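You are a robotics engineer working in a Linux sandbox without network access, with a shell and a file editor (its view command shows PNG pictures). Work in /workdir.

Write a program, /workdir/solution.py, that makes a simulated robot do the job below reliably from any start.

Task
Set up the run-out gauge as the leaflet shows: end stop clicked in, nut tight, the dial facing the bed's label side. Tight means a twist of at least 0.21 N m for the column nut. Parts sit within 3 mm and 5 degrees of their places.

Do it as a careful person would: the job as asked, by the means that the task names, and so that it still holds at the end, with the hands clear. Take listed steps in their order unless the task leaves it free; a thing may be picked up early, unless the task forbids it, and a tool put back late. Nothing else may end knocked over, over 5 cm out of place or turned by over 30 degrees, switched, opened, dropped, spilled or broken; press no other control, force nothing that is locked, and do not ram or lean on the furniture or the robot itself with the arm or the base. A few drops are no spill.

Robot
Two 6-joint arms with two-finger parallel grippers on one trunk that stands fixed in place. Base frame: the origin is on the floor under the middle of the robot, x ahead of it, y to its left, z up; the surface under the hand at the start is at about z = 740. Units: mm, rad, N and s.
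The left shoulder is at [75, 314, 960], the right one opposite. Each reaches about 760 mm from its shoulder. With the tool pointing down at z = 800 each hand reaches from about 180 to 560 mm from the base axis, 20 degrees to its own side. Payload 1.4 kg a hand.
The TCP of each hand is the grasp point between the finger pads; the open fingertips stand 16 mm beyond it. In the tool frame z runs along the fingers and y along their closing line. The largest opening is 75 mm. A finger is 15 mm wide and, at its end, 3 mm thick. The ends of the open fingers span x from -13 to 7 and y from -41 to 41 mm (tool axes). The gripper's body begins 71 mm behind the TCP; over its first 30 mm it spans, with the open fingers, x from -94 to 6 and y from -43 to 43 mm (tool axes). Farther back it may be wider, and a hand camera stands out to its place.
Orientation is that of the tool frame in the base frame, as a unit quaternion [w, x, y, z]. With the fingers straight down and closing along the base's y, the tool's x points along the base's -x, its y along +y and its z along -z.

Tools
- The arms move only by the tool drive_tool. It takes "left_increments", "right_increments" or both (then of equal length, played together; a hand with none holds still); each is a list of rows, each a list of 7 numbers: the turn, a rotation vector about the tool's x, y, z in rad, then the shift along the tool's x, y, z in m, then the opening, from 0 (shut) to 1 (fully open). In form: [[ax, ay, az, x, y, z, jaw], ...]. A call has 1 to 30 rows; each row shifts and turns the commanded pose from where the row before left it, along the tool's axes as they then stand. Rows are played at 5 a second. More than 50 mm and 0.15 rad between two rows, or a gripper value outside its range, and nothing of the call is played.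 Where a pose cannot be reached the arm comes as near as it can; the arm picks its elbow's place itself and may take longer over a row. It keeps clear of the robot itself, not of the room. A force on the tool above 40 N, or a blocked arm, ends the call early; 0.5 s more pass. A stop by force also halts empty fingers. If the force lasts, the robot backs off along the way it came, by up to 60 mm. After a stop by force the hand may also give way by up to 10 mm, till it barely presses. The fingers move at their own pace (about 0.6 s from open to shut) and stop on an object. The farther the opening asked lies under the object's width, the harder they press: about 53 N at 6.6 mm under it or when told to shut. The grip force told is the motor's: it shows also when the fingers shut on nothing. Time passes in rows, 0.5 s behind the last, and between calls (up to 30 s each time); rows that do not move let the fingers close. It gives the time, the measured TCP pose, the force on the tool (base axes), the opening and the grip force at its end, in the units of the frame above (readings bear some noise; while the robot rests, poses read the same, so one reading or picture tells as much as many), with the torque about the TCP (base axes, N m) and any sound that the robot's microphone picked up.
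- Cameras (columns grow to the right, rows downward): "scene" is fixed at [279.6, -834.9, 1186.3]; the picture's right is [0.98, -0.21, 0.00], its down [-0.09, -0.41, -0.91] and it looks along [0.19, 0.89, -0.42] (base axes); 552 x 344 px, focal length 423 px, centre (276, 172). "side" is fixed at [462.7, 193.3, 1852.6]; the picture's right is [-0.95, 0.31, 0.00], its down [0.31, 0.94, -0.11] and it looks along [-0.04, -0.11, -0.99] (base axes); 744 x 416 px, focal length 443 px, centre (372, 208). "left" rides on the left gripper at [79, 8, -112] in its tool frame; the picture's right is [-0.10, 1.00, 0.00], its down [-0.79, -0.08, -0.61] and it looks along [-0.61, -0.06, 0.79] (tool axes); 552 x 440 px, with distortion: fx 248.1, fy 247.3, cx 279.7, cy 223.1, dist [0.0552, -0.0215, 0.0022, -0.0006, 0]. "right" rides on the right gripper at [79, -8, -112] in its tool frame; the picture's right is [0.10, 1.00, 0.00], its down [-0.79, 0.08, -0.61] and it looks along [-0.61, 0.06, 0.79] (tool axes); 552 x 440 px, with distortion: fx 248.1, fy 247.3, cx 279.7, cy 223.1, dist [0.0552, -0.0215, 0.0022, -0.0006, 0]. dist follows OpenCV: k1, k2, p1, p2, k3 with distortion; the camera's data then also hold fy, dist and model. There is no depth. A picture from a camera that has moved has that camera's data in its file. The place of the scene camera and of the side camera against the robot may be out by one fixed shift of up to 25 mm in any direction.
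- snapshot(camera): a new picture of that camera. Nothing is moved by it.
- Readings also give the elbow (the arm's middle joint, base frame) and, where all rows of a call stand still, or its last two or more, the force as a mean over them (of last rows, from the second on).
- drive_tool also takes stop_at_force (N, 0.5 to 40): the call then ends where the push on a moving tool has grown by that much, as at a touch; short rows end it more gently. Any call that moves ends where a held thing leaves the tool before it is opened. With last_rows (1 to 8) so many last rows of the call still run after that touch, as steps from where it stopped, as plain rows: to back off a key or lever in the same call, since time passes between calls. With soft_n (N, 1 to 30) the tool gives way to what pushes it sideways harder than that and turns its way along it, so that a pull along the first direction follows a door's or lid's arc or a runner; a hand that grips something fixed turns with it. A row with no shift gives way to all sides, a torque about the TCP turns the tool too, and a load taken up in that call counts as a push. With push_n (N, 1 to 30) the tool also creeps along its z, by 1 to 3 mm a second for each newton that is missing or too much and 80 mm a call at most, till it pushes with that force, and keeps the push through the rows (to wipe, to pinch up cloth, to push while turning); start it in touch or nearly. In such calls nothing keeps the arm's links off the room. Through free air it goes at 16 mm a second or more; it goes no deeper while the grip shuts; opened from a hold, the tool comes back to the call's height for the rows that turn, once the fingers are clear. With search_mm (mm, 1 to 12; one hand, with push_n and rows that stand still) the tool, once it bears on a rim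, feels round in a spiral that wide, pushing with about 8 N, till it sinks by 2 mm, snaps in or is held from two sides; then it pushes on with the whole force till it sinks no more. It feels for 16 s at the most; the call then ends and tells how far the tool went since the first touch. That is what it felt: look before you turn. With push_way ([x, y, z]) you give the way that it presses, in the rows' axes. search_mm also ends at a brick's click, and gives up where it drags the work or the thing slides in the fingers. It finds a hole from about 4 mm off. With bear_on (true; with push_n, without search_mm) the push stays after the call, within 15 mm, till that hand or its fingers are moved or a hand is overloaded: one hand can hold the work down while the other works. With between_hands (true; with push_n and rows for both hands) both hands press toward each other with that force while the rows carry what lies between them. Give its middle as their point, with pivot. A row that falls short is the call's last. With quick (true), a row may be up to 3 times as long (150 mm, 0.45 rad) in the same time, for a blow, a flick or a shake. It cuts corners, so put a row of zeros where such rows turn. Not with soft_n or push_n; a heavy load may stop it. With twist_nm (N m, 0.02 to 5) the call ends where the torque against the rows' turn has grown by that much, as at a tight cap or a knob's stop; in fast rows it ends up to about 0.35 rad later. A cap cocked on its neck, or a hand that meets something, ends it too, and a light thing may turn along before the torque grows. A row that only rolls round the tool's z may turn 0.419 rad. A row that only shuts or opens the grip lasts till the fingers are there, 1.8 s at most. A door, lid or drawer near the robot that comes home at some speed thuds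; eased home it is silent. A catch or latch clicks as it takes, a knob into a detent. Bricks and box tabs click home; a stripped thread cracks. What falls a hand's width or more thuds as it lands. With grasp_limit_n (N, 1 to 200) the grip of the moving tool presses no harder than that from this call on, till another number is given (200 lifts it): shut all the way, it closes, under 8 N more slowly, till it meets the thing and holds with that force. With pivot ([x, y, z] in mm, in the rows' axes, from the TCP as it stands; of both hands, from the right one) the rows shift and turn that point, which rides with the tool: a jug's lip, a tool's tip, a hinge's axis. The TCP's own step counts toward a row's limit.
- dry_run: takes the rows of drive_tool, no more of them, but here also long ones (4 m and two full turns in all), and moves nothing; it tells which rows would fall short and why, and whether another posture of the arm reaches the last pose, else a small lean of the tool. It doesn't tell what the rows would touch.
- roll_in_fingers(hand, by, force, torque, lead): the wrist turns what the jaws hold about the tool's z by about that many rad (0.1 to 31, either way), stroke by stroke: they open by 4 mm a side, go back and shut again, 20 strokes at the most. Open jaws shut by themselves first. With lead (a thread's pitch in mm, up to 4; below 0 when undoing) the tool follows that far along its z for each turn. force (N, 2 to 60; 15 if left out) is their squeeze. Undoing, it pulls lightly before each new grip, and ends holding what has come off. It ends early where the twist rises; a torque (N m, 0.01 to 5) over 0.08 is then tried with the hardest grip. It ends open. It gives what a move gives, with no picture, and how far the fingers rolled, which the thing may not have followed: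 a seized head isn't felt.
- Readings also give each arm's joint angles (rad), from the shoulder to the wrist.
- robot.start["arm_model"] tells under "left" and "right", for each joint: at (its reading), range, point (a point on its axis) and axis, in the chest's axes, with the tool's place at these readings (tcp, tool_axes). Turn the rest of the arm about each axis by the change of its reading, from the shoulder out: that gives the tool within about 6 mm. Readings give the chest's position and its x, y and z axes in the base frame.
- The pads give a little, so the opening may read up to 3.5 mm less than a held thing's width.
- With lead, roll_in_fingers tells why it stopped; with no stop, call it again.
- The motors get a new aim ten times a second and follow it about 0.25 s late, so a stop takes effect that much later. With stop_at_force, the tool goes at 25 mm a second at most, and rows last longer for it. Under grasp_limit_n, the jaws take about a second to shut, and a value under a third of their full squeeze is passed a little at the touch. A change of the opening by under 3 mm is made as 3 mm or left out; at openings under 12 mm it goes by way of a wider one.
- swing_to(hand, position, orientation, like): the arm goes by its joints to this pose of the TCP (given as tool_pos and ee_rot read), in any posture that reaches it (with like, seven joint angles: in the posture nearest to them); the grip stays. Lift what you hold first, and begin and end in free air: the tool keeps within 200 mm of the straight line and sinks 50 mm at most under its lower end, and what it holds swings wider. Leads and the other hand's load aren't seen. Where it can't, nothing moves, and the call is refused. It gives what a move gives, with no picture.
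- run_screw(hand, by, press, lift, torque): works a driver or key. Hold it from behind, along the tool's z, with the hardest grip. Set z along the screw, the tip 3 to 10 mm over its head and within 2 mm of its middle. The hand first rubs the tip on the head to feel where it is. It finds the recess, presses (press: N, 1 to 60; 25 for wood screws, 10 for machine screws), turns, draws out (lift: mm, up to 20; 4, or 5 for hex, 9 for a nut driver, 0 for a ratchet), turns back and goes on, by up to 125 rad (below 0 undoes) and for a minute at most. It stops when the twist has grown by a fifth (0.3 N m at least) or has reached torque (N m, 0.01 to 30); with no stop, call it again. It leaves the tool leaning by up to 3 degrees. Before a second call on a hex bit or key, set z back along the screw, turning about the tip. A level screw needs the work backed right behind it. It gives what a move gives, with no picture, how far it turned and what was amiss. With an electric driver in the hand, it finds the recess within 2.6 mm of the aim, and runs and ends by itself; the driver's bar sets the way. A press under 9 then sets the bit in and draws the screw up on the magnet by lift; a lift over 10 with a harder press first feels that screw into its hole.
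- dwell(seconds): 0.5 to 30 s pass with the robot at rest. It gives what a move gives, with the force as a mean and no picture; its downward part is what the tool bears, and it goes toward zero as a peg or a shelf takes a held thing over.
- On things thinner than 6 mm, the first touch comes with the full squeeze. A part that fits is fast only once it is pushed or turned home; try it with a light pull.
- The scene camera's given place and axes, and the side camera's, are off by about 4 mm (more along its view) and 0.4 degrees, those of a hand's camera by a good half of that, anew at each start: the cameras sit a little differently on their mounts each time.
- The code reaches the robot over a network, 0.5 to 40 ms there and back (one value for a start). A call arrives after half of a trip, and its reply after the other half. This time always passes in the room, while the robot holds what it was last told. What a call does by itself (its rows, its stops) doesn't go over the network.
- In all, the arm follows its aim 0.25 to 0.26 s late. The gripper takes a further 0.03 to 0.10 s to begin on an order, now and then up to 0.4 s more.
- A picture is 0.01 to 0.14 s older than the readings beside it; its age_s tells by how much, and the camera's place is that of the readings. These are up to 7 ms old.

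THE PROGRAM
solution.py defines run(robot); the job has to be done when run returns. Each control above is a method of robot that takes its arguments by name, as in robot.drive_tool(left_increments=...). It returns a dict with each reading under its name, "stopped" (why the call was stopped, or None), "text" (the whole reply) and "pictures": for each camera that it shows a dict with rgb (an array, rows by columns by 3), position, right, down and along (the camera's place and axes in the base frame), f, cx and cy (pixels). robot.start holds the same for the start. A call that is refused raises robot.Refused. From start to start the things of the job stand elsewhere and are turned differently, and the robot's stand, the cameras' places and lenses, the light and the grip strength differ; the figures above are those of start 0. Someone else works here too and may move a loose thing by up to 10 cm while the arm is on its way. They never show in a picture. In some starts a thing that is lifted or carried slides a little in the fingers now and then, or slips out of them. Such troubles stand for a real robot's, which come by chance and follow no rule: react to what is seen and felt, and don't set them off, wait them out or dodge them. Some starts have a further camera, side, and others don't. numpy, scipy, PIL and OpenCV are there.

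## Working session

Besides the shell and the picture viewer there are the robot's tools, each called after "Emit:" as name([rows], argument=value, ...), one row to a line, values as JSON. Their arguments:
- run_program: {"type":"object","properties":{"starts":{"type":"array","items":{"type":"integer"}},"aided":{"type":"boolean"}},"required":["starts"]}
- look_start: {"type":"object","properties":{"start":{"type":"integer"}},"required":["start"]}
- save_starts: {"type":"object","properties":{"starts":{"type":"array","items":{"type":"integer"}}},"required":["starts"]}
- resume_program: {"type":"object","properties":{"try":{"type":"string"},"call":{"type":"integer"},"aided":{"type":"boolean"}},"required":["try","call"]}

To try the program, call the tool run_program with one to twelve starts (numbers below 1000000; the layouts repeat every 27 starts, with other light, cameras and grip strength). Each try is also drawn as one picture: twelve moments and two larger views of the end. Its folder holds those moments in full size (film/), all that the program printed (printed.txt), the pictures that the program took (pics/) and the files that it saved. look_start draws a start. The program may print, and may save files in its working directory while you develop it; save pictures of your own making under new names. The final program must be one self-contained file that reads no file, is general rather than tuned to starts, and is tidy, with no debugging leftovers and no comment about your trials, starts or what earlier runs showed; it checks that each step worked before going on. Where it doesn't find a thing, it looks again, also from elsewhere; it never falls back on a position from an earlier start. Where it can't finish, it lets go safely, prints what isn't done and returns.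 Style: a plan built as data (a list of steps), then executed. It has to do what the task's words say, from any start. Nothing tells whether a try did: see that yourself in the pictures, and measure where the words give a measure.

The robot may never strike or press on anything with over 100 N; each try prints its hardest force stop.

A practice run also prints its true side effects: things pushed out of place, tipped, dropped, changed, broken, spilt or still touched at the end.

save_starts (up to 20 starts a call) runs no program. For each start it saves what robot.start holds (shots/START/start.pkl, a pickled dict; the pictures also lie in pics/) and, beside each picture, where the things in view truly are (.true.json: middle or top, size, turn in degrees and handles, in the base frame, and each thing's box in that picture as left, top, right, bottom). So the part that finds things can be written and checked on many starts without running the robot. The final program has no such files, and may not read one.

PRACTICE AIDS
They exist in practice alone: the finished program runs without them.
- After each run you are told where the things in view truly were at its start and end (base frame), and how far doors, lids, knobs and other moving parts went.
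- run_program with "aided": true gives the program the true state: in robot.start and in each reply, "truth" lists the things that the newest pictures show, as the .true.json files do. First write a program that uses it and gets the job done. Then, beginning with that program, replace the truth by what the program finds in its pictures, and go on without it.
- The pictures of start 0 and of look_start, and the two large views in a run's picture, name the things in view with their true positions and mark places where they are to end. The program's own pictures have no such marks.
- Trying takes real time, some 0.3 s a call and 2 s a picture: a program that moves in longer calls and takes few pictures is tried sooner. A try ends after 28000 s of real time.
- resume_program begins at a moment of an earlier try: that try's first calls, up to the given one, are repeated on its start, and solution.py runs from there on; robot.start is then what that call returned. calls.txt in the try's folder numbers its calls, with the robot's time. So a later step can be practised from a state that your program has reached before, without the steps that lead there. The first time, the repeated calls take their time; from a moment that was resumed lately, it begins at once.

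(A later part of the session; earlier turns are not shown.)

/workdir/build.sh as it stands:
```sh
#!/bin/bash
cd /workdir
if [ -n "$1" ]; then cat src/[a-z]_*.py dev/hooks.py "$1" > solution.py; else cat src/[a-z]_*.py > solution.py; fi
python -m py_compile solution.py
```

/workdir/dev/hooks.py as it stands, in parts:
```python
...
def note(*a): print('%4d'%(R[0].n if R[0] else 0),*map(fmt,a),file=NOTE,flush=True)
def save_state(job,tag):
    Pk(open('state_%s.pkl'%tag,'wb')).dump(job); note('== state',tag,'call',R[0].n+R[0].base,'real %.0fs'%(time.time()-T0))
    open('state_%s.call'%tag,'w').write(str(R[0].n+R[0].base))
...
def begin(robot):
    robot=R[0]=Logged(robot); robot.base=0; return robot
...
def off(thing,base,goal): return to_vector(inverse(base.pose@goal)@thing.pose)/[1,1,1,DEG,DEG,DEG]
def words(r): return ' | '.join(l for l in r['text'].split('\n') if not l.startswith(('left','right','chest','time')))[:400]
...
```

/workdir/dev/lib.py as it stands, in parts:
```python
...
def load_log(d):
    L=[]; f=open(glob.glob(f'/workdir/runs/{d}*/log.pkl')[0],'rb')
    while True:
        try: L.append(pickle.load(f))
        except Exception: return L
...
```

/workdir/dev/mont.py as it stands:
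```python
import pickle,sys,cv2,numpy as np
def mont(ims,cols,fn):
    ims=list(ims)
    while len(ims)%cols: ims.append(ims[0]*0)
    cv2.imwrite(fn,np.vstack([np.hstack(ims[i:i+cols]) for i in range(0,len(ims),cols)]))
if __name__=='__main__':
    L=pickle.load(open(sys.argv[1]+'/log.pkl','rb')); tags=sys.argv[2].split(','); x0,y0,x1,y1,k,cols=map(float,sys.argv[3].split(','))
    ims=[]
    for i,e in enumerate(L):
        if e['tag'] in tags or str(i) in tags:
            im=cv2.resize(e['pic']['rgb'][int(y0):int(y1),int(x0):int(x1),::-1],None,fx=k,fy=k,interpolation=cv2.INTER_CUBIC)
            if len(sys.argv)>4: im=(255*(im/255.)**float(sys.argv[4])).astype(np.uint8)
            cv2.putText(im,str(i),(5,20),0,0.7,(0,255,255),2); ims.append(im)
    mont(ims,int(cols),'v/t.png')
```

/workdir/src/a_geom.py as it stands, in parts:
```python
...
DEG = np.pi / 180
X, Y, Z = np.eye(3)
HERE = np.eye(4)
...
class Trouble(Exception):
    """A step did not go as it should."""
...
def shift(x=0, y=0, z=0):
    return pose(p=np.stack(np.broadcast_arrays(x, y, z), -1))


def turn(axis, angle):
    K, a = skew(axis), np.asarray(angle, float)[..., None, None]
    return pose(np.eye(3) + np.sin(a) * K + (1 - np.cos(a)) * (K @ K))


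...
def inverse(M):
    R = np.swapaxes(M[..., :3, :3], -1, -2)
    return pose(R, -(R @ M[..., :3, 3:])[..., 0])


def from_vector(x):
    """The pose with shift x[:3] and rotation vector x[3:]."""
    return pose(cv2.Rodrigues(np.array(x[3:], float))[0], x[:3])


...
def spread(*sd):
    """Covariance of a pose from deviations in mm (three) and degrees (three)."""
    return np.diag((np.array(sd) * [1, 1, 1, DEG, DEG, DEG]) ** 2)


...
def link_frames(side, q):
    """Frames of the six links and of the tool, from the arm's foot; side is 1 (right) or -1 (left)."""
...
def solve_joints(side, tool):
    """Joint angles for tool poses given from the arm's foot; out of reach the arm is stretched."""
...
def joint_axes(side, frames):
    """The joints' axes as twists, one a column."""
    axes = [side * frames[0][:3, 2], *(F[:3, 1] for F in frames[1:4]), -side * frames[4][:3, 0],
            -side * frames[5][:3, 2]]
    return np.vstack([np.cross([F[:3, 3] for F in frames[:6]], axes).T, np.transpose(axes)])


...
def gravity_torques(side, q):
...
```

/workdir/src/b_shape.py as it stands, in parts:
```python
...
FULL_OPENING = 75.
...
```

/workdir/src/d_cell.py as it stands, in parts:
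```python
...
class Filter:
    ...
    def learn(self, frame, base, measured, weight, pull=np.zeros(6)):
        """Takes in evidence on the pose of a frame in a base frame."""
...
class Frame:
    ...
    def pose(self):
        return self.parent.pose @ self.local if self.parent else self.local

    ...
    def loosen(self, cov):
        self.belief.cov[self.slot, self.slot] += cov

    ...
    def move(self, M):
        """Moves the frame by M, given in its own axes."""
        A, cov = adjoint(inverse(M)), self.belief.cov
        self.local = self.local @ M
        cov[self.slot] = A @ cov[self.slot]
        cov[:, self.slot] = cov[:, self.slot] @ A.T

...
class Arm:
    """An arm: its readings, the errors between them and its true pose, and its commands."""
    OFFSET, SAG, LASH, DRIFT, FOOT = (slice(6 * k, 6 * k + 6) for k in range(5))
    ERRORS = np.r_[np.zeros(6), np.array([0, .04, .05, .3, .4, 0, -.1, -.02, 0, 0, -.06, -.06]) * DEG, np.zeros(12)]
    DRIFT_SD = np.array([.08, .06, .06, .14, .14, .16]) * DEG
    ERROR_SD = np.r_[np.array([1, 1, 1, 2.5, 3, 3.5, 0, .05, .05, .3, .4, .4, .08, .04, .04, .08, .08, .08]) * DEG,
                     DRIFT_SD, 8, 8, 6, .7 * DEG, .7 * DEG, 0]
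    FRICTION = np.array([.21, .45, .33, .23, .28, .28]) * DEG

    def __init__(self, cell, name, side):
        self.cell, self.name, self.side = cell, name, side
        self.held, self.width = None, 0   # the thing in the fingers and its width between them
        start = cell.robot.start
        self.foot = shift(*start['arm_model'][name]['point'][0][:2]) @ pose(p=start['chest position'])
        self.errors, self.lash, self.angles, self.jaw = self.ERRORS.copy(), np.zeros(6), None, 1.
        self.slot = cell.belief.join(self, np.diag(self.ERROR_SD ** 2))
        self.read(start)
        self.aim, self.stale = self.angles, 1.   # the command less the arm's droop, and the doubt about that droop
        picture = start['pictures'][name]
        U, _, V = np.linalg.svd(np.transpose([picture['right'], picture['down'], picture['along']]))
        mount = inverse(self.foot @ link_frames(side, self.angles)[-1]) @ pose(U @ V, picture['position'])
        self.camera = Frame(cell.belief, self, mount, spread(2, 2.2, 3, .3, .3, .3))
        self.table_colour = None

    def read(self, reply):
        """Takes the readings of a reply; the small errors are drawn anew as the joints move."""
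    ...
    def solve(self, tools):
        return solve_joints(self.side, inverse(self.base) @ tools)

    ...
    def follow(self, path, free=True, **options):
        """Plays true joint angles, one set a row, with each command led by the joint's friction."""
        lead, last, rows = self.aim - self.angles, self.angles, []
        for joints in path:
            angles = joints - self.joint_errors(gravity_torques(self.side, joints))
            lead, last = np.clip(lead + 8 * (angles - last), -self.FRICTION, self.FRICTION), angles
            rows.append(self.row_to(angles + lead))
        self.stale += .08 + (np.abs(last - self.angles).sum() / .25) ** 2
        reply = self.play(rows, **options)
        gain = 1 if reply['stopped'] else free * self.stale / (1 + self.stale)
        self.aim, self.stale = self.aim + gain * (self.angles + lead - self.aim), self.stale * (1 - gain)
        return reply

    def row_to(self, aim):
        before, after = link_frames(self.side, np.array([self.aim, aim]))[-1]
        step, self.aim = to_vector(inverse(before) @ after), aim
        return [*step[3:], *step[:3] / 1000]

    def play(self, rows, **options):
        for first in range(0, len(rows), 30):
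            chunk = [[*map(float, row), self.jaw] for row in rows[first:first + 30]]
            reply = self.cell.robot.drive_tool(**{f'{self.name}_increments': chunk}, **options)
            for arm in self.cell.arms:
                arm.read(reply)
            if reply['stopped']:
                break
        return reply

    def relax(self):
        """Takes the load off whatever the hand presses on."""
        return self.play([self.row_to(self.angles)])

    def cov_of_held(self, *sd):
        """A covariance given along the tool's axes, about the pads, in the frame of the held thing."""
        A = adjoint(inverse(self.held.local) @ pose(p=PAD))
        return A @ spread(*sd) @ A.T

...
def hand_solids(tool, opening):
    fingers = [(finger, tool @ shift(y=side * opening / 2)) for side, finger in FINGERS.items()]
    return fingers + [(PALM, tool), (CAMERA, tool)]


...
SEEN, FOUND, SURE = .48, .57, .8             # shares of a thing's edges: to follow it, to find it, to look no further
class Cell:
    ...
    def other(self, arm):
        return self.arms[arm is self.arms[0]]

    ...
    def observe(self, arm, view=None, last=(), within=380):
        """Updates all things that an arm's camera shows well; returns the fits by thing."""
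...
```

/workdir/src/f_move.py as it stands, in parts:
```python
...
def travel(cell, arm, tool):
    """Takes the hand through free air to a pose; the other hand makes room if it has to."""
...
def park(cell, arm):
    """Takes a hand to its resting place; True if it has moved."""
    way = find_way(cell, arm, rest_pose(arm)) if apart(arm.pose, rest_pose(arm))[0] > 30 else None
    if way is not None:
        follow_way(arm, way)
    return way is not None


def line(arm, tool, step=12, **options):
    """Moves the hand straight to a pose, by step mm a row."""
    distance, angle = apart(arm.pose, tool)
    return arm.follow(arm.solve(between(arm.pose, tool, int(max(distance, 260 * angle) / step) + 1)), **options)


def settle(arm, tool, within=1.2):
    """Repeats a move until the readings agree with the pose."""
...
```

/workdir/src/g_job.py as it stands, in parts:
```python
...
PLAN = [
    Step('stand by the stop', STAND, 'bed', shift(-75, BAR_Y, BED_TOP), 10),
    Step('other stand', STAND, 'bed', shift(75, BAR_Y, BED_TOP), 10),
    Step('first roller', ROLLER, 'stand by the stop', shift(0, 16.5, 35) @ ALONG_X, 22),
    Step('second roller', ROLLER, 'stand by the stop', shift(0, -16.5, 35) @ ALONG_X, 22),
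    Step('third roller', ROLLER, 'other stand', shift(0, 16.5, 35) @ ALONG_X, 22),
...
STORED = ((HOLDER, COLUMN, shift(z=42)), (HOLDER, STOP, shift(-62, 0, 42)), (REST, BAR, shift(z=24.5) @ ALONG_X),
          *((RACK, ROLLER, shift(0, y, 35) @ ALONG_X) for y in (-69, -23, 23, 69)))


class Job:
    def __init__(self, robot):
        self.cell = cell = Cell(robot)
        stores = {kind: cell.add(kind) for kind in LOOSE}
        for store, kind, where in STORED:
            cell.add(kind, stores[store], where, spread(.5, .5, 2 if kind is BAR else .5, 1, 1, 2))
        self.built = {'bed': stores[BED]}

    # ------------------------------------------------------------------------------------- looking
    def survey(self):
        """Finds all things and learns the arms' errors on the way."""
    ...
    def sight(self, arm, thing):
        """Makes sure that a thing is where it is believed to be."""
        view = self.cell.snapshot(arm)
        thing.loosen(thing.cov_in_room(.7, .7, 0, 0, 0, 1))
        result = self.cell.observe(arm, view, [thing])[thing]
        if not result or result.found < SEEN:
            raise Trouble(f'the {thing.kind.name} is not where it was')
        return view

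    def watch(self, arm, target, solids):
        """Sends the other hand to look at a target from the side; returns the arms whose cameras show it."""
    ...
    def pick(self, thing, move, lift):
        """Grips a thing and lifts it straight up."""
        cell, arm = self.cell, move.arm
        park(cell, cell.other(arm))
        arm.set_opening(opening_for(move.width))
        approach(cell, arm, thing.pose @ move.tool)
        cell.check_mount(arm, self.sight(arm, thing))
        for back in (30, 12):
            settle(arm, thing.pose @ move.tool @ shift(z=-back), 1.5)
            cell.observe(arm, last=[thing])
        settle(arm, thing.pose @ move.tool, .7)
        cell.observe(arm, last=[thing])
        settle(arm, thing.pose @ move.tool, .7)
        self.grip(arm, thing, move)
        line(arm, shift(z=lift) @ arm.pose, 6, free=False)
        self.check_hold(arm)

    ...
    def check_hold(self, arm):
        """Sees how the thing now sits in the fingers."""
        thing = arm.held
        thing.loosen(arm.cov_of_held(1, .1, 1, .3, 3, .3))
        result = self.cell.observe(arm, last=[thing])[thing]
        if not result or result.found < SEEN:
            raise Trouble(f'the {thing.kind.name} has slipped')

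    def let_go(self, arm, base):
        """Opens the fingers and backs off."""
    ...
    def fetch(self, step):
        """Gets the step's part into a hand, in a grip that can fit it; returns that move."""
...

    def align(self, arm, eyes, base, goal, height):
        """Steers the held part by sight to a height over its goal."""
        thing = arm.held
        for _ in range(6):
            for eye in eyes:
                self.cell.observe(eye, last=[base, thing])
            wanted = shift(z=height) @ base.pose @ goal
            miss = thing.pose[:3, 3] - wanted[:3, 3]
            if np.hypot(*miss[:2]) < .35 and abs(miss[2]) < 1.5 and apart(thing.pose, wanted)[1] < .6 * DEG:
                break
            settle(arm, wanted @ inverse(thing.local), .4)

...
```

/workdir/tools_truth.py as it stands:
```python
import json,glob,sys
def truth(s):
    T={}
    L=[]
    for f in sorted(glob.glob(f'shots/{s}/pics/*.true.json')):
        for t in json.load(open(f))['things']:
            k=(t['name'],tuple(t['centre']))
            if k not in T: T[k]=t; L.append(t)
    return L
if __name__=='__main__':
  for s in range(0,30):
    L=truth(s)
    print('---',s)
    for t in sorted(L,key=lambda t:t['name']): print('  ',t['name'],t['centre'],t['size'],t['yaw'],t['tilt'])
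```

```bash
cd /workdir && grep -v ' see ' runs/017*/notes.txt
```

```text
   0 pick roller stand left cost 1.06 tilt 0 w 27.00 at [295.9 239.4 760.8]
  14 held, off plan [0.1 -1.3 0.7 -0.8 -0.1 0.1] opening 26.80
  22 before (0, 0) [0.6 1.8 12.6 0.3 -0.6 -0.0]
  25 r0.0 h7.6 (-0.3 -0.4) F0 | r1.0 h1.1 (0.6 -1.3) F-1 | r1.0 h-0.0 (1.1 -2.1) F2
  28 after [0.6 -0.5 1.5 0.4 -0.3 0.3] bed [447.7 80.0 740.2]
  32 before (0, 0) [0.2 -0.7 15.2 -0.0 0.0 0.0]
  35 r0.0 h9.6 (0.0 0.3) F-0 | r1.0 h1.8 (0.1 -0.2) F-0 | r1.0 h-0.0 (-0.3 -0.5) F-0
  38 after [0.5 -0.2 0.5 0.5 -0.1 0.4] bed [450.3 79.6 740.3]
  42 before (1.5, 0) [1.3 -0.3 14.4 -0.0 0.0 0.1]
  44 r0.0 h7.2 (0.6 0.4) F-0 | r1.0 h-0.3 (0.2 -0.1) F1
  47 after [0.7 -0.2 0.3 0.4 -0.5 0.2] bed [452.4 74.9 740.3]
  51 before (0, 1.5) [0.2 -0.7 15.3 0.1 -0.3 0.1]
  53 r0.0 h8.0 (0.7 -0.4) F-1 | r1.0 h0.4 (1.0 -0.6) F-2
  56 after [0.6 -0.2 0.5 0.1 0.2 0.6] bed [453.7 74.3 740.3]
  60 before (-1.5, -1) [2.0 -0.4 13.8 -0.1 -0.3 0.3]
  63 r0.0 h10.8 (1.5 1.6) F3 | r0.7 h4.2 (0.1 0.1) F-1 | r1.0 h0.0 (0.3 -0.2) F-1
  66 after [0.6 -0.2 -0.1 0.1 -0.2 0.4] bed [455.1 72.6 740.3]
  70 before (2.5, 0) [0.5 -1.2 15.3 -0.1 -0.0 0.2]
  72 r0.0 h7.9 (0.3 -1.2) F-1 | r1.0 h0.1 (0.2 -1.2) F1
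  75 after [0.4 -0.1 -0.0 0.5 -0.3 0.4] bed [456.9 72.8 740.3]
  79 before (0, -2.5) [1.0 0.4 13.1 0.2 -0.2 0.1]
  81 r0.0 h8.9 (-1.5 0.1) F0 | r1.0 h-0.4 (0.2 -0.5) F0
  84 after [0.6 -0.1 -0.3 0.1 -0.5 0.5] bed [457.5 70.8 740.3]
  88 before (-2.5, 2) [1.4 0.6 14.0 0.1 0.2 0.4]
  94 r0.0 h9.7 (3.2 1.9) F3 | r1.0 h10.0 (2.8 1.1) F4 | r1.7 h10.2 (1.8 1.4) F2 | r2.4 h10.1 (2.4 1.0) F2 | r3.1 h3.4 (1.4 0.5) F-1 | r1.0 h-0.8 (1.7 -0.1) F1
  97 after [0.5 0.0 -0.4 0.1 0.4 -0.2] bed [458.5 69.9 740.3]
 101 before (0, 0) [1.2 -1.3 14.6 -0.2 -0.0 0.3]
 103 r0.0 h8.1 (-0.3 -0.0) F0 | r1.0 h0.5 (-0.5 -0.5) F-1
 106 after [0.2 -0.0 0.6 0.3 -0.1 0.2] bed [460.1 69.4 740.3]
 107 (0, 0, -8) [-0.6   1.1   2.7  -0.04 -0.16  0.02] [ 0.07  0.71  0.56 -1.38  0.    0.07] [0.1 0.5 1.3 -0.1 -0.0 -0.0]
 108 (0, 0, -16) [ 0.1   1.4   6.6   0.03 -0.18  0.03] [ 0.11  1.56  0.95 -2.63  0.    0.22] [-0.2 0.7 1.8 -0.1 -0.0 0.1]
 109 (0, 0, -24) [-0.3  -0.3   8.9   0.14 -0.32  0.07] [ 0.07  2.54  1.13 -3.67  0.06  0.18] [-0.3 0.4 2.3 0.1 -0.1 0.1]
 110 (0, 0, -32) [ 0.3   0.   14.7   0.22 -0.12  0.03] [ 0.01  3.42  1.46 -4.99  0.06  0.13] [0.1 0.2 2.8 0.0 -0.0 0.1]
 111 (0, 0, -40) [-1.9   0.   15.5   0.24 -0.05  0.02] [ 0.03  4.47  1.49 -5.96  0.06  0.14] [0.0 0.2 3.4 0.1 -0.1 0.1]
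 112 (0, 0, -20) [-1.    0.    7.3   0.18 -0.23 -0.01] [-0.02  2.04  0.99 -3.04  0.06  0.21] [-0.3 -0.0 2.5 0.1 -0.1 0.2]
 113 (6, 0, -20) [-3.8   1.1   6.4   0.01 -0.23  0.09] [-0.16  2.39  0.21 -3.4   0.07 -0.1 ] [-0.8 0.1 2.0 -0.3 0.5 0.1]
 114 (12, 0, -20) [-4.    1.2   6.2  -0.02 -0.22  0.05] [-0.17  2.25  0.29 -4.59  0.59 -0.06] [-1.6 0.0 1.3 -0.4 1.9 0.1]
 115 (-6, 0, -20) [ 1.    0.3   6.    0.09  0.17 -0.04] [ 0.37  1.78  1.71 -2.81  0.57  0.48] [0.4 0.5 2.1 0.9 -0.5 -0.1]
 116 (-12, 0, -20) [ 1.5   0.2   7.3   0.08  0.17 -0.04] [ 0.62  1.97  1.77 -1.91  0.44  0.73] [1.1 0.9 1.6 1.3 -1.5 -0.0]
 117 (0, 6, -20) [-1.6   0.3   6.5   0.15 -0.16  0.04] [-0.28  2.27  0.7  -2.39  0.71 -0.17] [-0.6 1.0 2.1 1.0 -0.4 0.1]
 118 (0, 12, -20) [-0.2  -1.3   9.7   0.2  -0.27  0.01] [-0.63  2.01  1.17 -2.48  1.42 -0.34] [-0.9 2.3 2.0 1.6 -0.2 0.3]
 119 (0, -6, -20) [-1.8   1.8   5.6   0.09 -0.08 -0.02] [ 0.68  2.43  0.28 -2.83  0.27  0.8 ] [-0.2 -0.4 2.1 0.3 -0.0 -0.0]
 120 (0, -12, -20) [-2.7   3.3   7.5  -0.03 -0.33 -0.06] [ 1.01  2.45  0.25 -3.23 -0.44  1.35] [0.0 -1.4 1.9 -0.5 0.0 0.2]
 121 (0, 0, -20) [-0.2   0.4   8.8   0.04 -0.3   0.03] [-0.1   1.98  1.19 -3.28 -0.34  0.19] [-0.2 -0.2 2.2 -0.3 -0.2 0.3]
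 122 (0, 0, -5) [ 1.1   0.2   2.1   0.01 -0.08  0.01] [-0.11  0.22  0.67 -1.11 -0.34  0.18] [-0.4 -0.3 1.6 -0.3 -0.2 0.3]
 123 0 1 [-0.3   2.3   5.1   0.01 -0.2   0.  ] [ 0.75  1.35  1.05 -2.63 -0.34  0.24] [0.3 -0.8 2.1 -0.3 -0.2 0.5]
 124 0 -1 [-3.   -1.2   5.5   0.12 -0.22 -0.04] [-0.56  1.2   1.32 -2.86  0.81  0.3 ] [-1.5 0.9 1.5 0.7 0.4 -0.3]
 125 1 1 [-1.9   0.9   7.6   0.08 -0.19 -0.01] [ 0.14  2.43  1.2  -2.77  0.46  0.31] [-0.7 0.5 1.9 0.4 0.3 -0.0]
 126 1 -1 [ 0.4  -0.1   3.5   0.09 -0.1   0.  ] [ 0.14  0.27  0.99 -2.56  0.58  0.31] [-0.5 0.2 1.3 0.5 0.2 -0.0]
 127 2 1 [-0.2   0.3   5.3   0.07  0.07  0.02] [ 0.01  1.95  1.17 -1.57  0.29  0.18] [0.3 0.5 2.2 0.5 -0.3 0.0]
 128 2 -1 [-1.3   1.1   4.   -0.02 -0.12  0.02] [-0.03  0.99  0.54 -3.25  0.29  0.26] [-1.1 -0.5 1.4 0.1 0.3 0.1]
 129 3 1 [ 2.4  -0.9   4.7  -0.03 -0.23 -0.01] [ 0.03  0.96  1.71 -0.53  0.18  0.21] [-0.0 0.4 1.5 -0.1 0.6 0.1]
 130 3 -1 [-1.5   0.4   8.9   0.22 -0.3  -0.02] [ 0.09  1.19  1.3  -5.72  0.29  0.26] [-0.8 -0.3 2.0 0.2 0.2 0.1]
 131 4 1 [-1.7   0.5   5.3  -0.07 -0.22  0.02] [ 0.01  1.35  1.05 -2.51  2.49  0.18] [-1.7 1.8 2.3 -0.4 -0.3 0.0]
 132 4 -1 [-2.5   1.5   3.3   0.15 -0.15 -0.02] [ 0.34  1.3   1.08 -2.62 -1.79  0.34] [0.3 -1.7 1.7 1.1 0.5 0.0]
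 133 5 1 [-1.3   0.4   2.3  -0.06 -0.08 -0.35] [ 0.11  1.26  1.19 -2.79  0.18  2.36] [-1.1 0.2 1.9 0.1 0.1 -0.9]
 134 5 -1 [-1.4  -0.3   4.7   0.13 -0.15  0.26] [ 0.05  1.25  1.17 -2.64  0.17 -1.64] [-1.1 1.3 2.1 0.2 0.1 1.1]
```

```bash
cd /workdir && cat dev/lib.py | head -30; cat > dev/k1.py <<'E'
exec(open('/workdir/dev/lib.py').read())
import pickle
side,D=pickle.load(open('/workdir/runs/017_start3/stiff.pkl','rb'))
L=[];T=[]
for aim,q,w in D:
    F=link_frames(side,q); ax=joint_axes(side,F); p=F[-1][:3,3]
    tau=-(np.r_[w[:3],np.cross(p,w[:3])+1000*w[3:]]@ax)/1000
    L.append(aim-q);T.append(tau)
L=np.array(L);T=np.array(T)
for j in range(6):
    c=np.polyfit(L[:,j],T[:,j],1); print(j,c,np.std(T[:,j]-np.polyval(c,L[:,j])),np.ptp(T[:,j]))
E
python dev/k1.py
```

```text
import sys,pickle,time,glob
for f in sorted(glob.glob('/workdir/src/[a-z]_*.py')): exec(compile(open(f).read(),f,'exec'))
sys.path.insert(0,'/workdir'); sys.path.insert(0,'/workdir/dev')
from tools_truth import truth
from mont import mont
np.set_printoptions(precision=2,suppress=True,linewidth=200)
class Fake:
    def __init__(s,n): s.start=pickle.load(open(f'/workdir/shots/{n}/start.pkl','rb'))
def truth_cell(n):
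    cell=Cell(Fake(n)); N={'gauge bed':BED,'roller stand':STAND,'nylon roller holder':RACK,'nylon gauge holder':HOLDER,'dial arm':DIAL_ARM,'column nut':NUT,'small dial indicator':DIAL,'nylon bar rest':REST}
    for t in truth(n):
        if t['name'] in N:
            k=N[t['name']]; M=shift(*t['centre'][:2])@turn(Z,t['yaw']*DEG)
            if k is DIAL: M=M@shift(y=-12)@DIAL.stands[1]@(turn(Z,np.pi) if n%27 in(19,22) else HERE)
            else: M=M@k.stands[0]
            th=cell.add(k,None,M); th.lost=False
            if k is RACK:
                for y in (-69,-23,23,69): cell.add(ROLLER,th,shift(0,y,35)@ALONG_X)
            if k is HOLDER: cell.add(COLUMN,th,shift(z=42)); cell.add(STOP,th,shift(-62,0,42))
            if k is REST: cell.add(BAR,th,shift(z=24.5)@ALONG_X)
    cell.fence_in(); return cell
exec(open('/workdir/dev/draw.py').read())
NAMES={'gauge bed':BED,'roller stand':STAND,'nylon roller holder':RACK,'nylon gauge holder':HOLDER,'dial arm':DIAL_ARM,'column nut':NUT,'small dial indicator':DIAL,'nylon bar rest':REST}
def load_log(d):
    L=[]; f=open(glob.glob(f'/workdir/runs/{d}*/log.pkl')[0],'rb')
    while True:
        try: L.append(pickle.load(f))
        except Exception: return L
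def decode(r):
    r=dict(r)
0 [41.84 -0.02] 0.2123085436042695 1.6529099999999999
1 [55.09  0.54] 0.7429137146119926 4.656994115881178
2 [64.63 -0.3 ] 0.5752668535094021 3.0427311873498133
3 [12.3  0.2] 0.2783703534074344 1.7677793309100363
4 [6.75 0.03] 0.12451264435229903 0.6103087784882031
5 [ 9.12 -0.02] 0.044609861747748475 0.6505700644584487
```

```bash
cd /workdir
python - <<'E'
p='src/d_cell.py'; s=open(p).read()
s=s.replace("""    FRICTION = np.array([.21, .45, .33, .23, .28, .28]) * DEG
""","""    FRICTION = np.array([.21, .45, .33, .23, .28, .28]) * DEG
    STIFFNESS = np.array([70, 65, 70, 11, 9, 10]) * 1000.   # N mm a rad
""")
s=s.replace("""    def relax(self):
        \"\"\"Takes the load off whatever the hand presses on.\"\"\"
        return self.play([self.row_to(self.angles)])
""","""    def press(self, force, at):
        \"\"\"Builds up a force, given in the room's axes, at a point that rests on something.\"\"\"
        wanted = self.angles + np.r_[force, np.cross(at, force)] @ joint_axes(self.side, self.frames) / self.STIFFNESS
        return self.play([self.row_to(aim) for aim in np.linspace(self.aim, wanted, 6)[1:]])

    def relax(self):
        \"\"\"Takes the load off whatever the hand presses on.\"\"\"
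        return self.press(np.zeros(3), np.zeros(3))
""")
open(p,'w').write(s)

p='src/g_job.py'; s=open(p).read()
a=s.index('    def align(')
s=s[:a]+'''    def look(self, eyes, *things):
        return [self.cell.observe(eye, last=things) for eye in eyes]

    def hover(self, step, move):
        """Brings the held part over its seat; returns the arms whose cameras show it."""
        cell, arm, thing, base = self.cell, move.arm, move.arm.held, self.built[step.base]

        def tool(height):
            return shift(z=height) @ self.seat(step, move) @ inverse(thing.local)

        park(cell, cell.other(arm))
        travel(cell, arm, tool(step.depth + 14))
        self.check_hold(arm)
        room = hand_solids(tool(0), FULL_OPENING) + hand_solids(tool(0) @ shift(z=-40), FULL_OPENING)
        eyes = self.watch(arm, self.seat(step, move)[:3, 3] + 8 * Z, room)
        self.look(eyes, base, thing)
        line(arm, tool(step.depth + 4), 5)
        self.look(eyes, base, thing)
        return eyes

    def seat(self, step, move):
        return self.built[step.base].pose @ step.goal @ move.place

    def insert(self, step, move, eyes, down_to=.7):
        """Lowers the held part; where it bears on a rim, it is rubbed round in widening circles.

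        Returns how high over its seat it ends."""
        arm, thing, radius = move.arm, move.arm.held, 0
        phase = np.arange(1, 9) * np.pi / 4
        while radius < 4.6:
            seat = self.seat(step, move)
            axis, height = pose(p=seat[:3, 3]), thing.pose[2, 3] - seat[2, 3]
            if height < down_to:
                break
            sink = PRESS * np.minimum(phase / phase[1] + (radius > 1), 1)
            circle = shift(radius * np.cos(phase), radius * np.sin(phase), height - sink)
            twist = turn(Z, .5 * DEG * radius * np.sin(2 * phase + 3 * radius))
            reply = arm.follow(arm.solve(axis @ circle @ twist @ inverse(axis) @ seat @ inverse(thing.local)), free=False)
            note('  r', radius, 'h', thing.pose[2, 3] - seat[2, 3], (thing.pose - seat)[:2, 3], reply[f'{arm.name}_contact_force'], words(reply))
            radius = 1 if thing.pose[2, 3] - seat[2, 3] < height - 3 else radius + .7
            if 2.9 < radius < 3.6:
                thing.loosen(arm.cov_of_held(.5, .3, .5, .5, 2, .5))
                self.look(eyes, self.built[step.base], thing)
        return thing.pose[2, 3] - self.seat(step, move)[2, 3]

    def fit(self, step, move):
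        cell, arm, thing, base = self.cell, move.arm, move.arm.held, self.built[step.base]
        eyes = self.hover(step, move)
        note('hover', off(thing, base, step.goal @ move.place))
        height = self.insert(step, move, eyes)
        if step.seat == 'click':
            for force in (8, 14, 20, 27):
                reply = arm.press(-force * Z, thing.pose[:3, 3])
                note(force, off(thing, base, step.goal @ move.place), reply[f'{arm.name}_contact_force'], words(reply))
                if 'click' in reply['text']:
                    break
        elif height > 2:
            raise Trouble(f'the {thing.kind.name} does not go in')
        self.let_go(arm, base)
        self.look(eyes, base, thing)
        note('released', off(thing, base, step.goal @ move.place))
        thing.move(inverse(move.place))
        thing.fitted, self.built[step.name] = True, thing
        cell.belief.learn(thing, base, step.goal, np.linalg.inv(spread(.3, .3, .4, .4, .4, 1)))

    def do(self, step):
        self.fit(step, self.fetch(step))
'''
s=s.replace("class Job:","PRESS = 7   # how far a part is sent past what it bears on, which makes about 3 N\n\n\nclass Job:").replace("for y in (-69, -23, 23, 69)))\n\n\nPRESS","for y in (-69, -23, 23, 69)))\nPRESS")
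s=s.replace("""        for back in (30, 12):
            settle(arm, thing.pose @ move.tool @ shift(z=-back), 1.5)
            cell.observe(arm, last=[thing])
        settle(arm, thing.pose @ move.tool, .7)
        cell.observe(arm, last=[thing])
        settle(arm, thing.pose @ move.tool, .7)
""","""        for back in (30, 14):
            settle(arm, thing.pose @ move.tool @ shift(z=-back), 2.5)
            cell.observe(arm, last=[thing])
        settle(arm, thing.pose @ move.tool, 1.5)
        cell.observe(arm, last=[thing])
        settle(arm, thing.pose @ move.tool, 1.5)
""")
s=s.replace("""        if not result or result.found < SEEN:
            raise Trouble(f'the {thing.kind.name} has slipped')""","""        if arm.opening < arm.width - 5:
            raise Trouble(f'the {thing.kind.name} has slipped')""")
open(p,'w').write(s)
E
cat > dev/r1.py <<'E'
@guarded
def run(robot):
    robot=begin(robot); job=Job(robot)
    job.survey(); save_state(job,0)
    for i,step in enumerate(PLAN[:10]):
        job.do(step); save_state(job,i+1)
E
./build.sh dev/r1.py
```

```text
(no output)
```

Emit:
run_program(starts=[3])

```text
start 3: the program ran to its end; ended at 110 s after 79 calls; force stops 0; side effects: runout stand is still touched; picture: runs/018_start3/film.png
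truly, at the start (base frame, mm): gauge bed middle [443.0, 79.0, 763.0], turned -81.0 degrees; roller stand middle [481.0, 448.0, 760.0], turned -8.0 degrees; roller stand middle [293.0, 236.0, 760.0], turned -113.0 degrees; steel roller middle [412.0, 282.0, 775.0], turned -81.0 degrees; steel roller middle [458.0, 290.0, 775.0], turned -81.0 degrees; steel roller middle [503.0, 297.0, 775.0], turned -81.0 degrees; steel roller middle [548.0, 305.0, 775.0], turned -81.0 degrees; square column middle [546.0, -205.0, 808.0], turned -70.0 degrees; test bar middle [306.0, 61.0, 764.0], turned -85.0 degrees; dial arm middle [354.0, -113.0, 747.0], turned -175.0 degrees; small dial indicator middle [416.0, -209.0, 749.0], turned -116.0 degrees; brass end stop middle [525.0, -146.0, 805.0], turned -70.0 degrees; column nut middle [300.0, -125.0, 747.0], turned 82.0 degrees; nylon bar rest middle [306.0, 61.0, 753.0], turned -85.0 degrees; nylon roller holder middle [480.0, 293.0, 760.0], turned -81.0 degrees; nylon gauge holder middle [546.0, -205.0, 761.0], turned -70.0 degrees
truly, at the end (base frame, mm): gauge bed middle [443.0, 79.0, 763.0], turned -81.0 degrees; roller stand middle [440.0, 1.0, 790.0], turned -81.0 degrees; roller stand middle [410.0, 150.0, 778.0], turned -81.0 degrees; steel roller middle [412.0, 282.0, 775.0], turned -81.0 degrees; steel roller middle [458.0, 290.0, 775.0], turned -81.0 degrees; steel roller middle [503.0, 297.0, 775.0], turned -81.0 degrees; steel roller middle [548.0, 305.0, 775.0], turned -81.0 degrees; square column middle [546.0, -205.0, 808.0], turned -70.0 degrees; test bar middle [306.0, 61.0, 764.0], turned -85.0 degrees; dial arm middle [354.0, -113.0, 747.0], turned -175.0 degrees; small dial indicator middle [416.0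, -209.0, 749.0], turned -116.0 degrees; brass end stop middle [525.0, -146.0, 805.0], turned -70.0 degrees; column nut middle [300.0, -125.0, 747.0], turned 82.0 degrees; nylon bar rest middle [306.0, 61.0, 753.0], turned -85.0 degrees; nylon gauge holder middle [546.0, -205.0, 761.0], turned -70.0 degrees; nylon roller holder middle [480.0, 293.0, 760.0], turned -81.0 degrees
etch(step))
    ~~~~~~~~^^^^^^^^^^^^^^^^^^^^^^^^
  File "solution.py", line 1651, in fit
    raise Trouble(f'the {thing.kind.name} does not go in')
<run_path>.Trouble: the roller stand does not go in
```

```bash
cd /workdir && tail -n +14 runs/018*/notes.txt | cut -c1-170
```

```text
  30    see l stand 0.64/1.00 d0.6
  33    see l stand 0.72/0.92 d0.7
  33 held, off plan [0.1 0.5 -0.6 -0.6 -0.1 0.0] opening 26.80
  35    see l stand 0.73/0.92 d0.4
  37    see l bed 0.66/0.70 d0.3 stand 0.73/0.93 d0.1
  38    see r bed 0.70/0.64 d2.8 stand 0.73/0.69 d2.3
  40    see l bed 0.66/0.62 d0.9 stand 0.70/0.93 d0.2
  41    see r bed 0.71/0.60 d0.7 stand 0.77/0.68 d0.6
  41 hover [0.9 1.9 10.8 0.6 -0.1 0.1]
  42   r 0 h 2.98 [0.5 -0.1] [-0.1 -0.1 -0.8] 
  43   r 1 h -0.38 [0.7 -0.1] [-4.9 1.6 2.0] 
  47    see l bed 0.69/0.74 d0.7 stand 0.76/1.00 d1.9
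  48    see r bed 0.73/0.58 d0.5 stand 0.71/0.94 d0.8
  48 released [-0.0 -0.4 -0.4 -0.7 0.6 -0.4]
  48 == state 1 call 48 real 68s
  48 pick roller stand left cost 1.36 tilt 10 w 27.00 at [485.8 452.4 760.7]
  52    see l stand 0.81/1.00 d2.7
  55    see l stand 0.79/1.00 d1.9
  57    see l stand 0.79/1.00 d0.9
  59    see l stand 0.79/1.00 d0.8
  62    see l stand 0.74/0.94 d0.7
  62 held, off plan [0.2 0.6 2.8 0.8 -0.6 0.2] opening 26.80
  64    see l stand 0.76/0.94 d0.5
  66    see l bed 0.66/0.54 d0.7 stand 0.76/0.94 d0.2
  67    see r bed 0.69/0.76 d2.7 stand 0.85/0.73 d2.7
  69    see l bed 0.64/0.53 d2.9 stand 0.74/0.94 d0.1
  70    see r bed 0.71/0.73 d1.7 stand 0.86/0.66 d0.9
  70 hover [-4.1 1.6 12.3 -0.6 0.7 0.4]
  71   r 0 h 10.14 [3.2 1.4] [0.6 -0.4 0.2] 
  72   r 0.70 h 10.03 [4.9 0.1] [1.5 -1.7 3.0] 
  73   r 1.40 h 10.61 [5.9 -0.4] [5.3 -4.5 0.5] 
  74   r 2.10 h 10.88 [6.7 -0.2] [0.1 0.3 1.5] 
  75   r 2.80 h 10.53 [6.5 -1.4] [-4.6 2.6 1.0] 
  76    see l bed 0.67/0.55 d1.1 stand 0.75/0.93 d0.5
  77    see r bed 0.74/0.68 d0.6 stand 0.76/0.65 d0.7
  78   r 3.50 h 11.47 [7.1 -2.2] [6.1 -5.2 -0.1] 
  79   r 4.20 h 11.29 [7.4 -1.9] [2.6 -2.5 1.1] 
  79 Traceback (most recent call last):
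  File "solution.py", line 1734, in run
    try: f(robot)
         ~^^^^^^^
  File "solution.py", line 1750, in run
    job.do(step); save_state(job,i+1)
    ~~~~~~^^^^^^
  File "solution.py", line 1660, in do
    self.fit(step, self.fetch(step))
    ~~~~~~~~^^^^^^^^^^^^^^^^^^^^^^^^
  File "solution.py", line 1651, in fit
    raise Trouble(f'the {thing.kind.name} does not go in')
<run_path>.Trouble: the roller stand does not go in
```

```bash
cd /workdir && sed -n 30,50p dev/lib.py; cat > dev/k2.py <<'E'
exec(open('/workdir/dev/lib.py').read())
from scipy.optimize import least_squares
L=load_log(sys.argv[1]); start=L[0][2]
for name,side in (('left',-1),('right',1)):
    foot=shift(*start['arm_model'][name]['point'][0][:2])@pose(p=start['chest position'])
    def ang(r):
        tool=link_frames(side,np.delete(r[f'{name}_joint angles'],2))[-1]; tool[:3,3]=r[f'{name}_tool_pos']-foot[:3,3]; return solve_joints(side,tool)
    q0=ang(start); C0=link_frames(side,q0)[-1]; inc=[HERE]; ends=[]; Q=[]; FF=[]
    for n,kw,r in L[1:]:
        rows=kw.get(name+'_increments')
        if not rows or np.abs(np.array(rows)[:,:6]).max()==0: continue
        for row in rows: inc.append(inc[-1]@from_vector(np.r_[np.array(row[3:6])*1000,row[:3]]))
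        ends.append(len(inc)-1); Q.append(ang(r)); FF.append(r[name+'_contact_force'])
    inc=np.array(inc); Q=np.array(Q); G=np.array([gravity_torques(side,q) for q in Q])
    def model(x):
        qc=solve_joints(side,C0@from_vector(x[:6]*[1,1,1,.01,.01,.01])@inc)
        y=qc[0]; Y=[]
        for q in qc: y=q+np.clip(y-q,-np.abs(x[12:18])*DEG,np.abs(x[12:18])*DEG); Y.append(y)
        return (Q-np.array(Y)[ends])/DEG-x[6:12]*G-x[18:24]
    x0=np.r_[np.zeros(12),Arm.FRICTION/DEG,np.zeros(6)]
    s=least_squares(lambda x:np.r_[model(x).ravel(),.02*x[:6],.1*x[6:12],.1*(x-x0)[12:18],1*x[18:]],x0,loss='soft_l1',f_scale=.2)
    print(name,C0[:3,3]+foot[:3,3],'C0 off',s.x[:6],'\n grav',s.x[6:12],'fric',s.x[12:18],'const',s.x[18:],'\n rms',np.median(np.abs(model(s.x)),0)*1.48,len(Q))
    if '-v' in sys.argv:
        for e,q,g,f in zip(model(s.x),Q,G,FF): print(e,q,g[1:4],f)
E
python dev/k2.py 018 -v | head -70; python dev/k2.py 014;  python dev/k2.py 007
```

```text
    r=dict(r)
    if r.get('pictures'): r['pictures']={c:{**p,'rgb':cv2.imdecode(p['rgb'],1)} for c,p in r['pictures'].items()}
    return r
class Start:
    def __init__(s,L): s.start=decode(L[0][2])
def joint_log(d,h):
    """(index, rows, aim joints, measured joints, reply) for each drive call of hand h; the aim is integrated from the start"""
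    L=load_log(d); side=-1 if h=='left' else 1; st=L[0][2]; foot=shift(*st['arm_model'][h]['point'][0][:2])@pose(p=st['chest position'])
    def meas(r):
        T=link_frames(side,np.delete(r[h+'_joint angles'],2))[-1]; T[:3,3]=r[h+'_tool_pos']-foot[:3,3]; return T
    C=meas(st); out=[]
    for i,(name,kw,r) in enumerate(L):
        if name=='drive_tool' and h+'_increments' in kw:
            rows=np.array(kw[h+'_increments'])
            for row in rows: C=C@from_vector(np.r_[row[3:6]*1000,row[:3]])
            out.append((i,rows,solve_joints(side,C),solve_joints(side,meas(r)),r))
    return out
left [ 281.2  181.8 1017.2] C0 off [ 0.47  0.51  0.63 -0.05 -0.2   0.17] 
 grav [ 0.   -0.01  0.02  0.28  0.39 -0.01] fric [0.13 0.29 0.26 0.19 0.15 0.13] const [-0.    0.05  0.03  0.14 -0.06  0.18] 
 rms [0.15 0.3  0.24 0.4  0.15 0.11] 31
[ 0.02  0.47 -0.36  0.11  0.5  -0.05] [-0.28  0.09  1.79  1.26  1.58 -0.28] [ 5.91  5.13 -0.03] [1.6, 0.0, 0.5]
[ 0.02  0.57 -0.91  0.46  0.14 -0.28] [-0.09  0.57  1.13  1.28  1.52 -0.09] [9.84 5.34 0.24] [0.0, -0.4, -0.2]
[ 0.17 -0.18  0.12 -0.19  0.14  0.17] [0.41 0.76 0.84 1.39 1.57 0.21] [10.9   5.22  0.24] [-2.7, 1.6, -1.6]
[-0.08  0.65 -0.83  0.2  -0.12 -0.36] [0.55 0.29 1.56 1.31 1.52 0.25] [ 7.46  5.1  -0.06] [1.3, -0.2, 0.4]
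[ 0.49 -0.43  0.24 -0.46  0.06  0.21] [-0.1  -0.31  2.05  1.16  1.51 -0.04] [2.96 5.51 0.38] [-1.3, -0.2, 0.0]
[-0.12 -0.02  0.16 -0.29 -0.13  0.06] [ 0.25  0.22  2.19  0.77  1.53 -0.09] [ 6.13  4.29 -0.09] [-1.1, -0.1, 0.2]
[ 0.04 -0.07  0.12  0.15  0.16  0.16] [ 0.27  0.32  2.25  0.6   1.54 -0.07] [ 6.41  3.82 -0.08] [-1.8, 1.3, 0.5]
[-0.25 -0.06 -0.03  0.18 -0.23 -0.17] [ 0.26  0.37  2.27  0.53  1.52 -0.09] [ 6.58  3.6  -0.06] [0.4, -0.6, 1.1]
[ 0.05 -0.22  0.09 -0.12  0.04 -0.08] [ 0.26  0.41  2.28  0.46  1.54 -0.08] [ 6.69  3.4  -0.05] [0.9, -0.5, 0.8]
[-0.11  0.21  0.02 -0.49 -0.05  0.11] [ 0.26  0.33  2.26  0.56  1.54 -0.07] [ 6.5   3.8  -0.04] [0.1, 0.2, -0.4]
[ 0.1   0.01  0.05 -0.14  0.1   0.08] [0.33 0.72 1.53 0.92 1.53 0.55] [10.17  4.69 -0.07] [-1.0, 0.7, -0.9]
[-0.06  0.44  0.06 -0.14 -0.1   0.05] [0.33 0.75 1.55 0.89 1.52 0.55] [10.21  4.58 -0.1 ] [-1.1, 1.3, -1.6]
[ 0.1   0.45 -0.17 -0.11  0.02  0.01] [0.33 0.76 1.55 0.86 1.53 0.55] [10.27  4.54 -0.08] [-0.1, -0.1, -0.8]
[-0.02 -0.15 -0.07  0.47 -0.03 -0.06] [0.33 0.77 1.55 0.85 1.53 0.55] [10.29  4.52 -0.08] [-4.9, 1.6, 2.0]
[-0.03  0.06 -0.13  0.16 -0.03  0.14] [0.32 0.77 1.55 0.85 1.53 0.55] [10.29  4.53 -0.08] [1.1, -0.7, -0.5]
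[-0.02  0.37 -0.14 -0.12 -0.07  0.25] [0.32 0.71 1.5  0.96 1.53 0.54] [10.16  4.78 -0.07] [-2.4, -0.1, -0.2]
[ 0.19 -0.47  0.53 -0.36 -0.09 -0.01] [-0.35  0.76  1.32  1.    1.69  1.15] [10.86  5.14  0.1 ] [-2.5, -0.8, -0.2]
[-0.17 -0.5   0.81 -0.6  -0.11  0.11] [-0.37  0.83  1.38  0.87  1.7   1.13] [11.06  4.94  0.09] [-0.2, -0.1, 0.1]
[-0.21  0.1  -0.05  0.17 -0.12 -0.04] [-0.36  0.84  1.35  0.89  1.7   1.14] [11.13  4.95  0.09] [-1.5, -0.1, 0.4]
[-0.21  0.11 -0.31  0.27 -0.33 -0.02] [-0.37  0.87  1.37  0.84  1.7   1.13] [11.2   4.88  0.1 ] [0.2, 0.3, 0.2]
[-0.1   0.15 -0.26  0.37 -0.11 -0.07] [-0.38  0.89  1.38  0.8   1.7   1.12] [11.26  4.81  0.1 ] [-1.4, -1.6, 0.0]
[ 0.05  0.08  0.94 -0.37  0.18  0.02] [-0.37  0.85  1.38  0.85  1.71  1.12] [11.1   4.9   0.09] [0.2, 0.0, -1.6]
[ 0.31 -0.16  0.97 -0.72  0.02  0.02] [0.65 0.96 1.12 0.99 1.66 0.85] [11.93  5.16  0.12] [0.7, -0.7, -1.1]
[-0.03  0.54  0.11  0.29  0.   -0.1 ] [0.62 0.98 1.1  0.98 1.65 0.85] [12.02  5.15  0.12] [-2.5, 1.7, 0.2]
[-0.14 -0.   -0.39  0.7   0.05  0.02] [0.63 0.97 1.12 0.95 1.65 0.85] [12.01  5.17  0.15] [0.6, -0.4, 0.2]
[-0.05 -0.32 -0.17  0.27  0.12 -0.2 ] [0.63 0.97 1.12 0.94 1.66 0.85] [12.02  5.18  0.16] [1.5, -1.7, 3.0]
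[-0.21 -0.38 -0.02  0.14 -0.15 -0.11] [0.63 0.97 1.12 0.94 1.65 0.83] [12.03  5.19  0.17] [5.3, -4.5, 0.5]
[ 0.16  0.12 -0.26  0.31  0.31 -0.01] [0.63 0.98 1.11 0.95 1.66 0.85] [12.06  5.19  0.16] [0.1, 0.3, 1.5]
[ 0.16 -0.06  0.06  0.02  0.04  0.14] [0.63 0.98 1.11 0.95 1.66 0.87] [12.06  5.19  0.17] [-4.6, 2.6, 1.0]
[ 0.07 -0.21  0.1  -0.05 -0.01 -0.02] [0.63 0.98 1.1  0.95 1.65 0.82] [12.09  5.21  0.18] [6.1, -5.2, -0.1]
[ 0.14 -0.27  0.45 -0.41  0.01  0.03] [0.62 0.98 1.1  0.95 1.65 0.85] [12.09  5.2   0.17] [2.6, -2.5, 1.1]
right [270.4 -39.1 985.8] C0 off [ 0.69 -0.37  3.52  0.4   0.11 -0.02] 
 grav [-0.   -0.02 -0.09  0.78  0.09  0.  ] fric [ 0.16 -0.21  0.13  0.18  0.3   0.28] const [ 0.   -0.02  0.01  0.24 -0.13  0.04] 
 rms [0.13 0.09 0.17 0.33 0.14 0.1 ] 9
[ 0.35 -0.   -0.09 -0.04  0.26  0.56] [-0.09 -0.32  2.03  1.16  1.55 -0.08] [2.95 5.54 0.43] [1.2, 1.0, -0.1]
[-0.22  0.04  0.12  0.24 -0.06 -0.03] [-0.28  0.09  1.78  1.26  1.57 -0.28] [ 5.92  5.14 -0.02] [-0.7, -0.2, -0.2]
[-0.06  0.21 -0.11  0.31 -0.26 -0.02] [-0.1   0.58  1.15  1.28  1.55 -0.08] [9.86 5.33 0.21] [-5.1, 0.6, -1.6]
[ 0.09 -0.08  0.35 -0.16 -0.04  0.07] [0.4  0.75 0.85 1.39 1.59 0.15] [10.86  5.22  0.23] [-0.2, -0.4, -0.5]
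[-0.03  0.04 -0.03  0.25 -0.2  -0.27] [0.55 0.27 1.58 1.31 1.56 0.21] [ 7.32  5.08 -0.08] [0.5, 0.8, 0.0]
[-0.13 -0.13  0.31 -0.44  0.01 -0.23] [-0.11 -0.3   2.05  1.16  1.55 -0.09] [3.03 5.49 0.36] [-0.1, 0.7, 0.8]
[ 0.07 -0.04 -0.32  0.22  0.26  0.07] [ 0.66  0.45  1.91  0.11  1.03 -0.52] [9.12 5.48 0.98] [-1.2, -1.5, 0.0]
[ 0.09  0.06 -0.08 -0.14  0.05  0.2 ] [-0.13 -0.28  2.04  1.16  1.53 -0.11] [3.18 5.48 0.35] [0.7, -0.2, 1.2]
[-0.06 -0.1   0.02 -0.01 -0.09 -0.05] [ 0.15  0.42  2.21  0.06  0.59 -0.98] [7.66 4.3  0.61] [-2.4, 1.2, 1.4]
left [ 281.2  181.8 1017.2] C0 off [-0.09  0.69  0.53 -0.54 -0.03 -0.01] 
 grav [ 0.    0.01 -0.02  0.81  0.95  0.63] fric [0.11 0.41 0.25 0.19 0.22 0.17] const [-0.    0.03  0.18 -0.1  -0.25  0.08] 
 rms [0.11 0.2  0.3  0.31 0.17 0.13] 176
right [270.4 -39.1 985.8] C0 off [ 1.14  0.02  2.83  0.31  0.19 -0.27] 
 grav [-0.   -0.04 -0.07  0.52  0.28 -0.57] fric [0.16 0.21 0.25 0.2  0.29 0.21] const [ 0.    0.01  0.06  0.12 -0.07  0.17] 
 rms [0.2  0.2  0.32 0.09 0.12 0.16] 14Traceback (most recent call last):
  File "/workdir/dev/k2.py", line 5, in <module>
    foot=shift(*start['arm_model'][name]['point'][0][:2])@pose(p=start['chest position'])
                ~~~~~^^^^^^^^^^^^^
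KeyError: 'arm_model'
```

```bash
cd /workdir
python - <<'E'
p='src/d_cell.py'; s=open(p).read()
s=s.replace("""        self.stale += .08 + (np.abs(last - self.angles).sum() / .25) ** 2
        reply = self.play(rows, **options)
        gain = 1 if reply['stopped'] else free * self.stale / (1 + self.stale)
        self.aim, self.stale = self.aim + gain * (self.angles + lead - self.aim), self.stale * (1 - gain)
        return reply
""","""        reply = self.play(rows, **options)
        if free and not reply['stopped']:
            self.aim, self.trials = self.aim + (self.angles + lead - self.aim) / self.trials, min(self.trials + 1, 14)
        return reply
""")
s=s.replace("""        self.aim, self.stale = self.angles, 1.   # the command less the arm's droop, and the doubt about that droop
""","""        self.aim, self.trials = self.angles, 6   # the standing command, and over how many moves it is averaged
""")
s=s.replace("""            if reply['stopped']:
                break
        return reply
""","""            if reply['stopped']:
                self.aim, self.trials = self.angles, 2
                break
        return reply
""")
open(p,'w').write(s)
p='src/g_job.py'; s=open(p).read()
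a=s.index("        arm, thing, radius = move.arm"); b=s.index("    def fit(self")
s=s[:a]+'''        arm, thing, radius, centre = move.arm, move.arm.held, .6, np.zeros(3)
        swell = np.array([.7, 1, 1, 1, 1, 1, 1, .8, .7, .5, .3, 0])
        phase = np.arange(len(swell)) * np.pi / 3
        while True:
            seat = self.seat(step, move)
            axis, height = pose(p=seat[:3, 3]), thing.pose[2, 3] - seat[2, 3]
            if height < down_to or radius > 4.6:
                return height
            sink = PRESS * np.minimum((1 + phase) / 3 + (radius > 1.1), 1)
            circle = shift(radius * swell * np.cos(phase), radius * swell * np.sin(phase), height - sink)
            twist = turn(Z, .5 * DEG * radius * swell * np.sin(1.5 * phase + 3 * radius))
            path = pose(p=centre) @ axis @ circle @ twist @ inverse(axis) @ seat @ inverse(thing.local)
            reply = arm.follow(arm.solve(path), free=False)
            miss = thing.pose[:3, 3] - seat[:3, 3]
            note('  r', radius, 'miss', miss, reply[f'{arm.name}_contact_force'], words(reply))
            if miss[2] < height - 3:
                radius = 1
            else:
                radius, centre = radius + .7, np.clip(centre - .4 * miss * [1, 1, 0], -3, 3)
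            if 2.6 < radius < 3.3:
                thing.loosen(arm.cov_of_held(.5, .3, .5, .5, 2, .5))
                self.look(eyes, self.built[step.base], thing)

'''+s[b:]
open(p,'w').write(s)
E
./build.sh dev/r1.py
```

```text
(no output)
```

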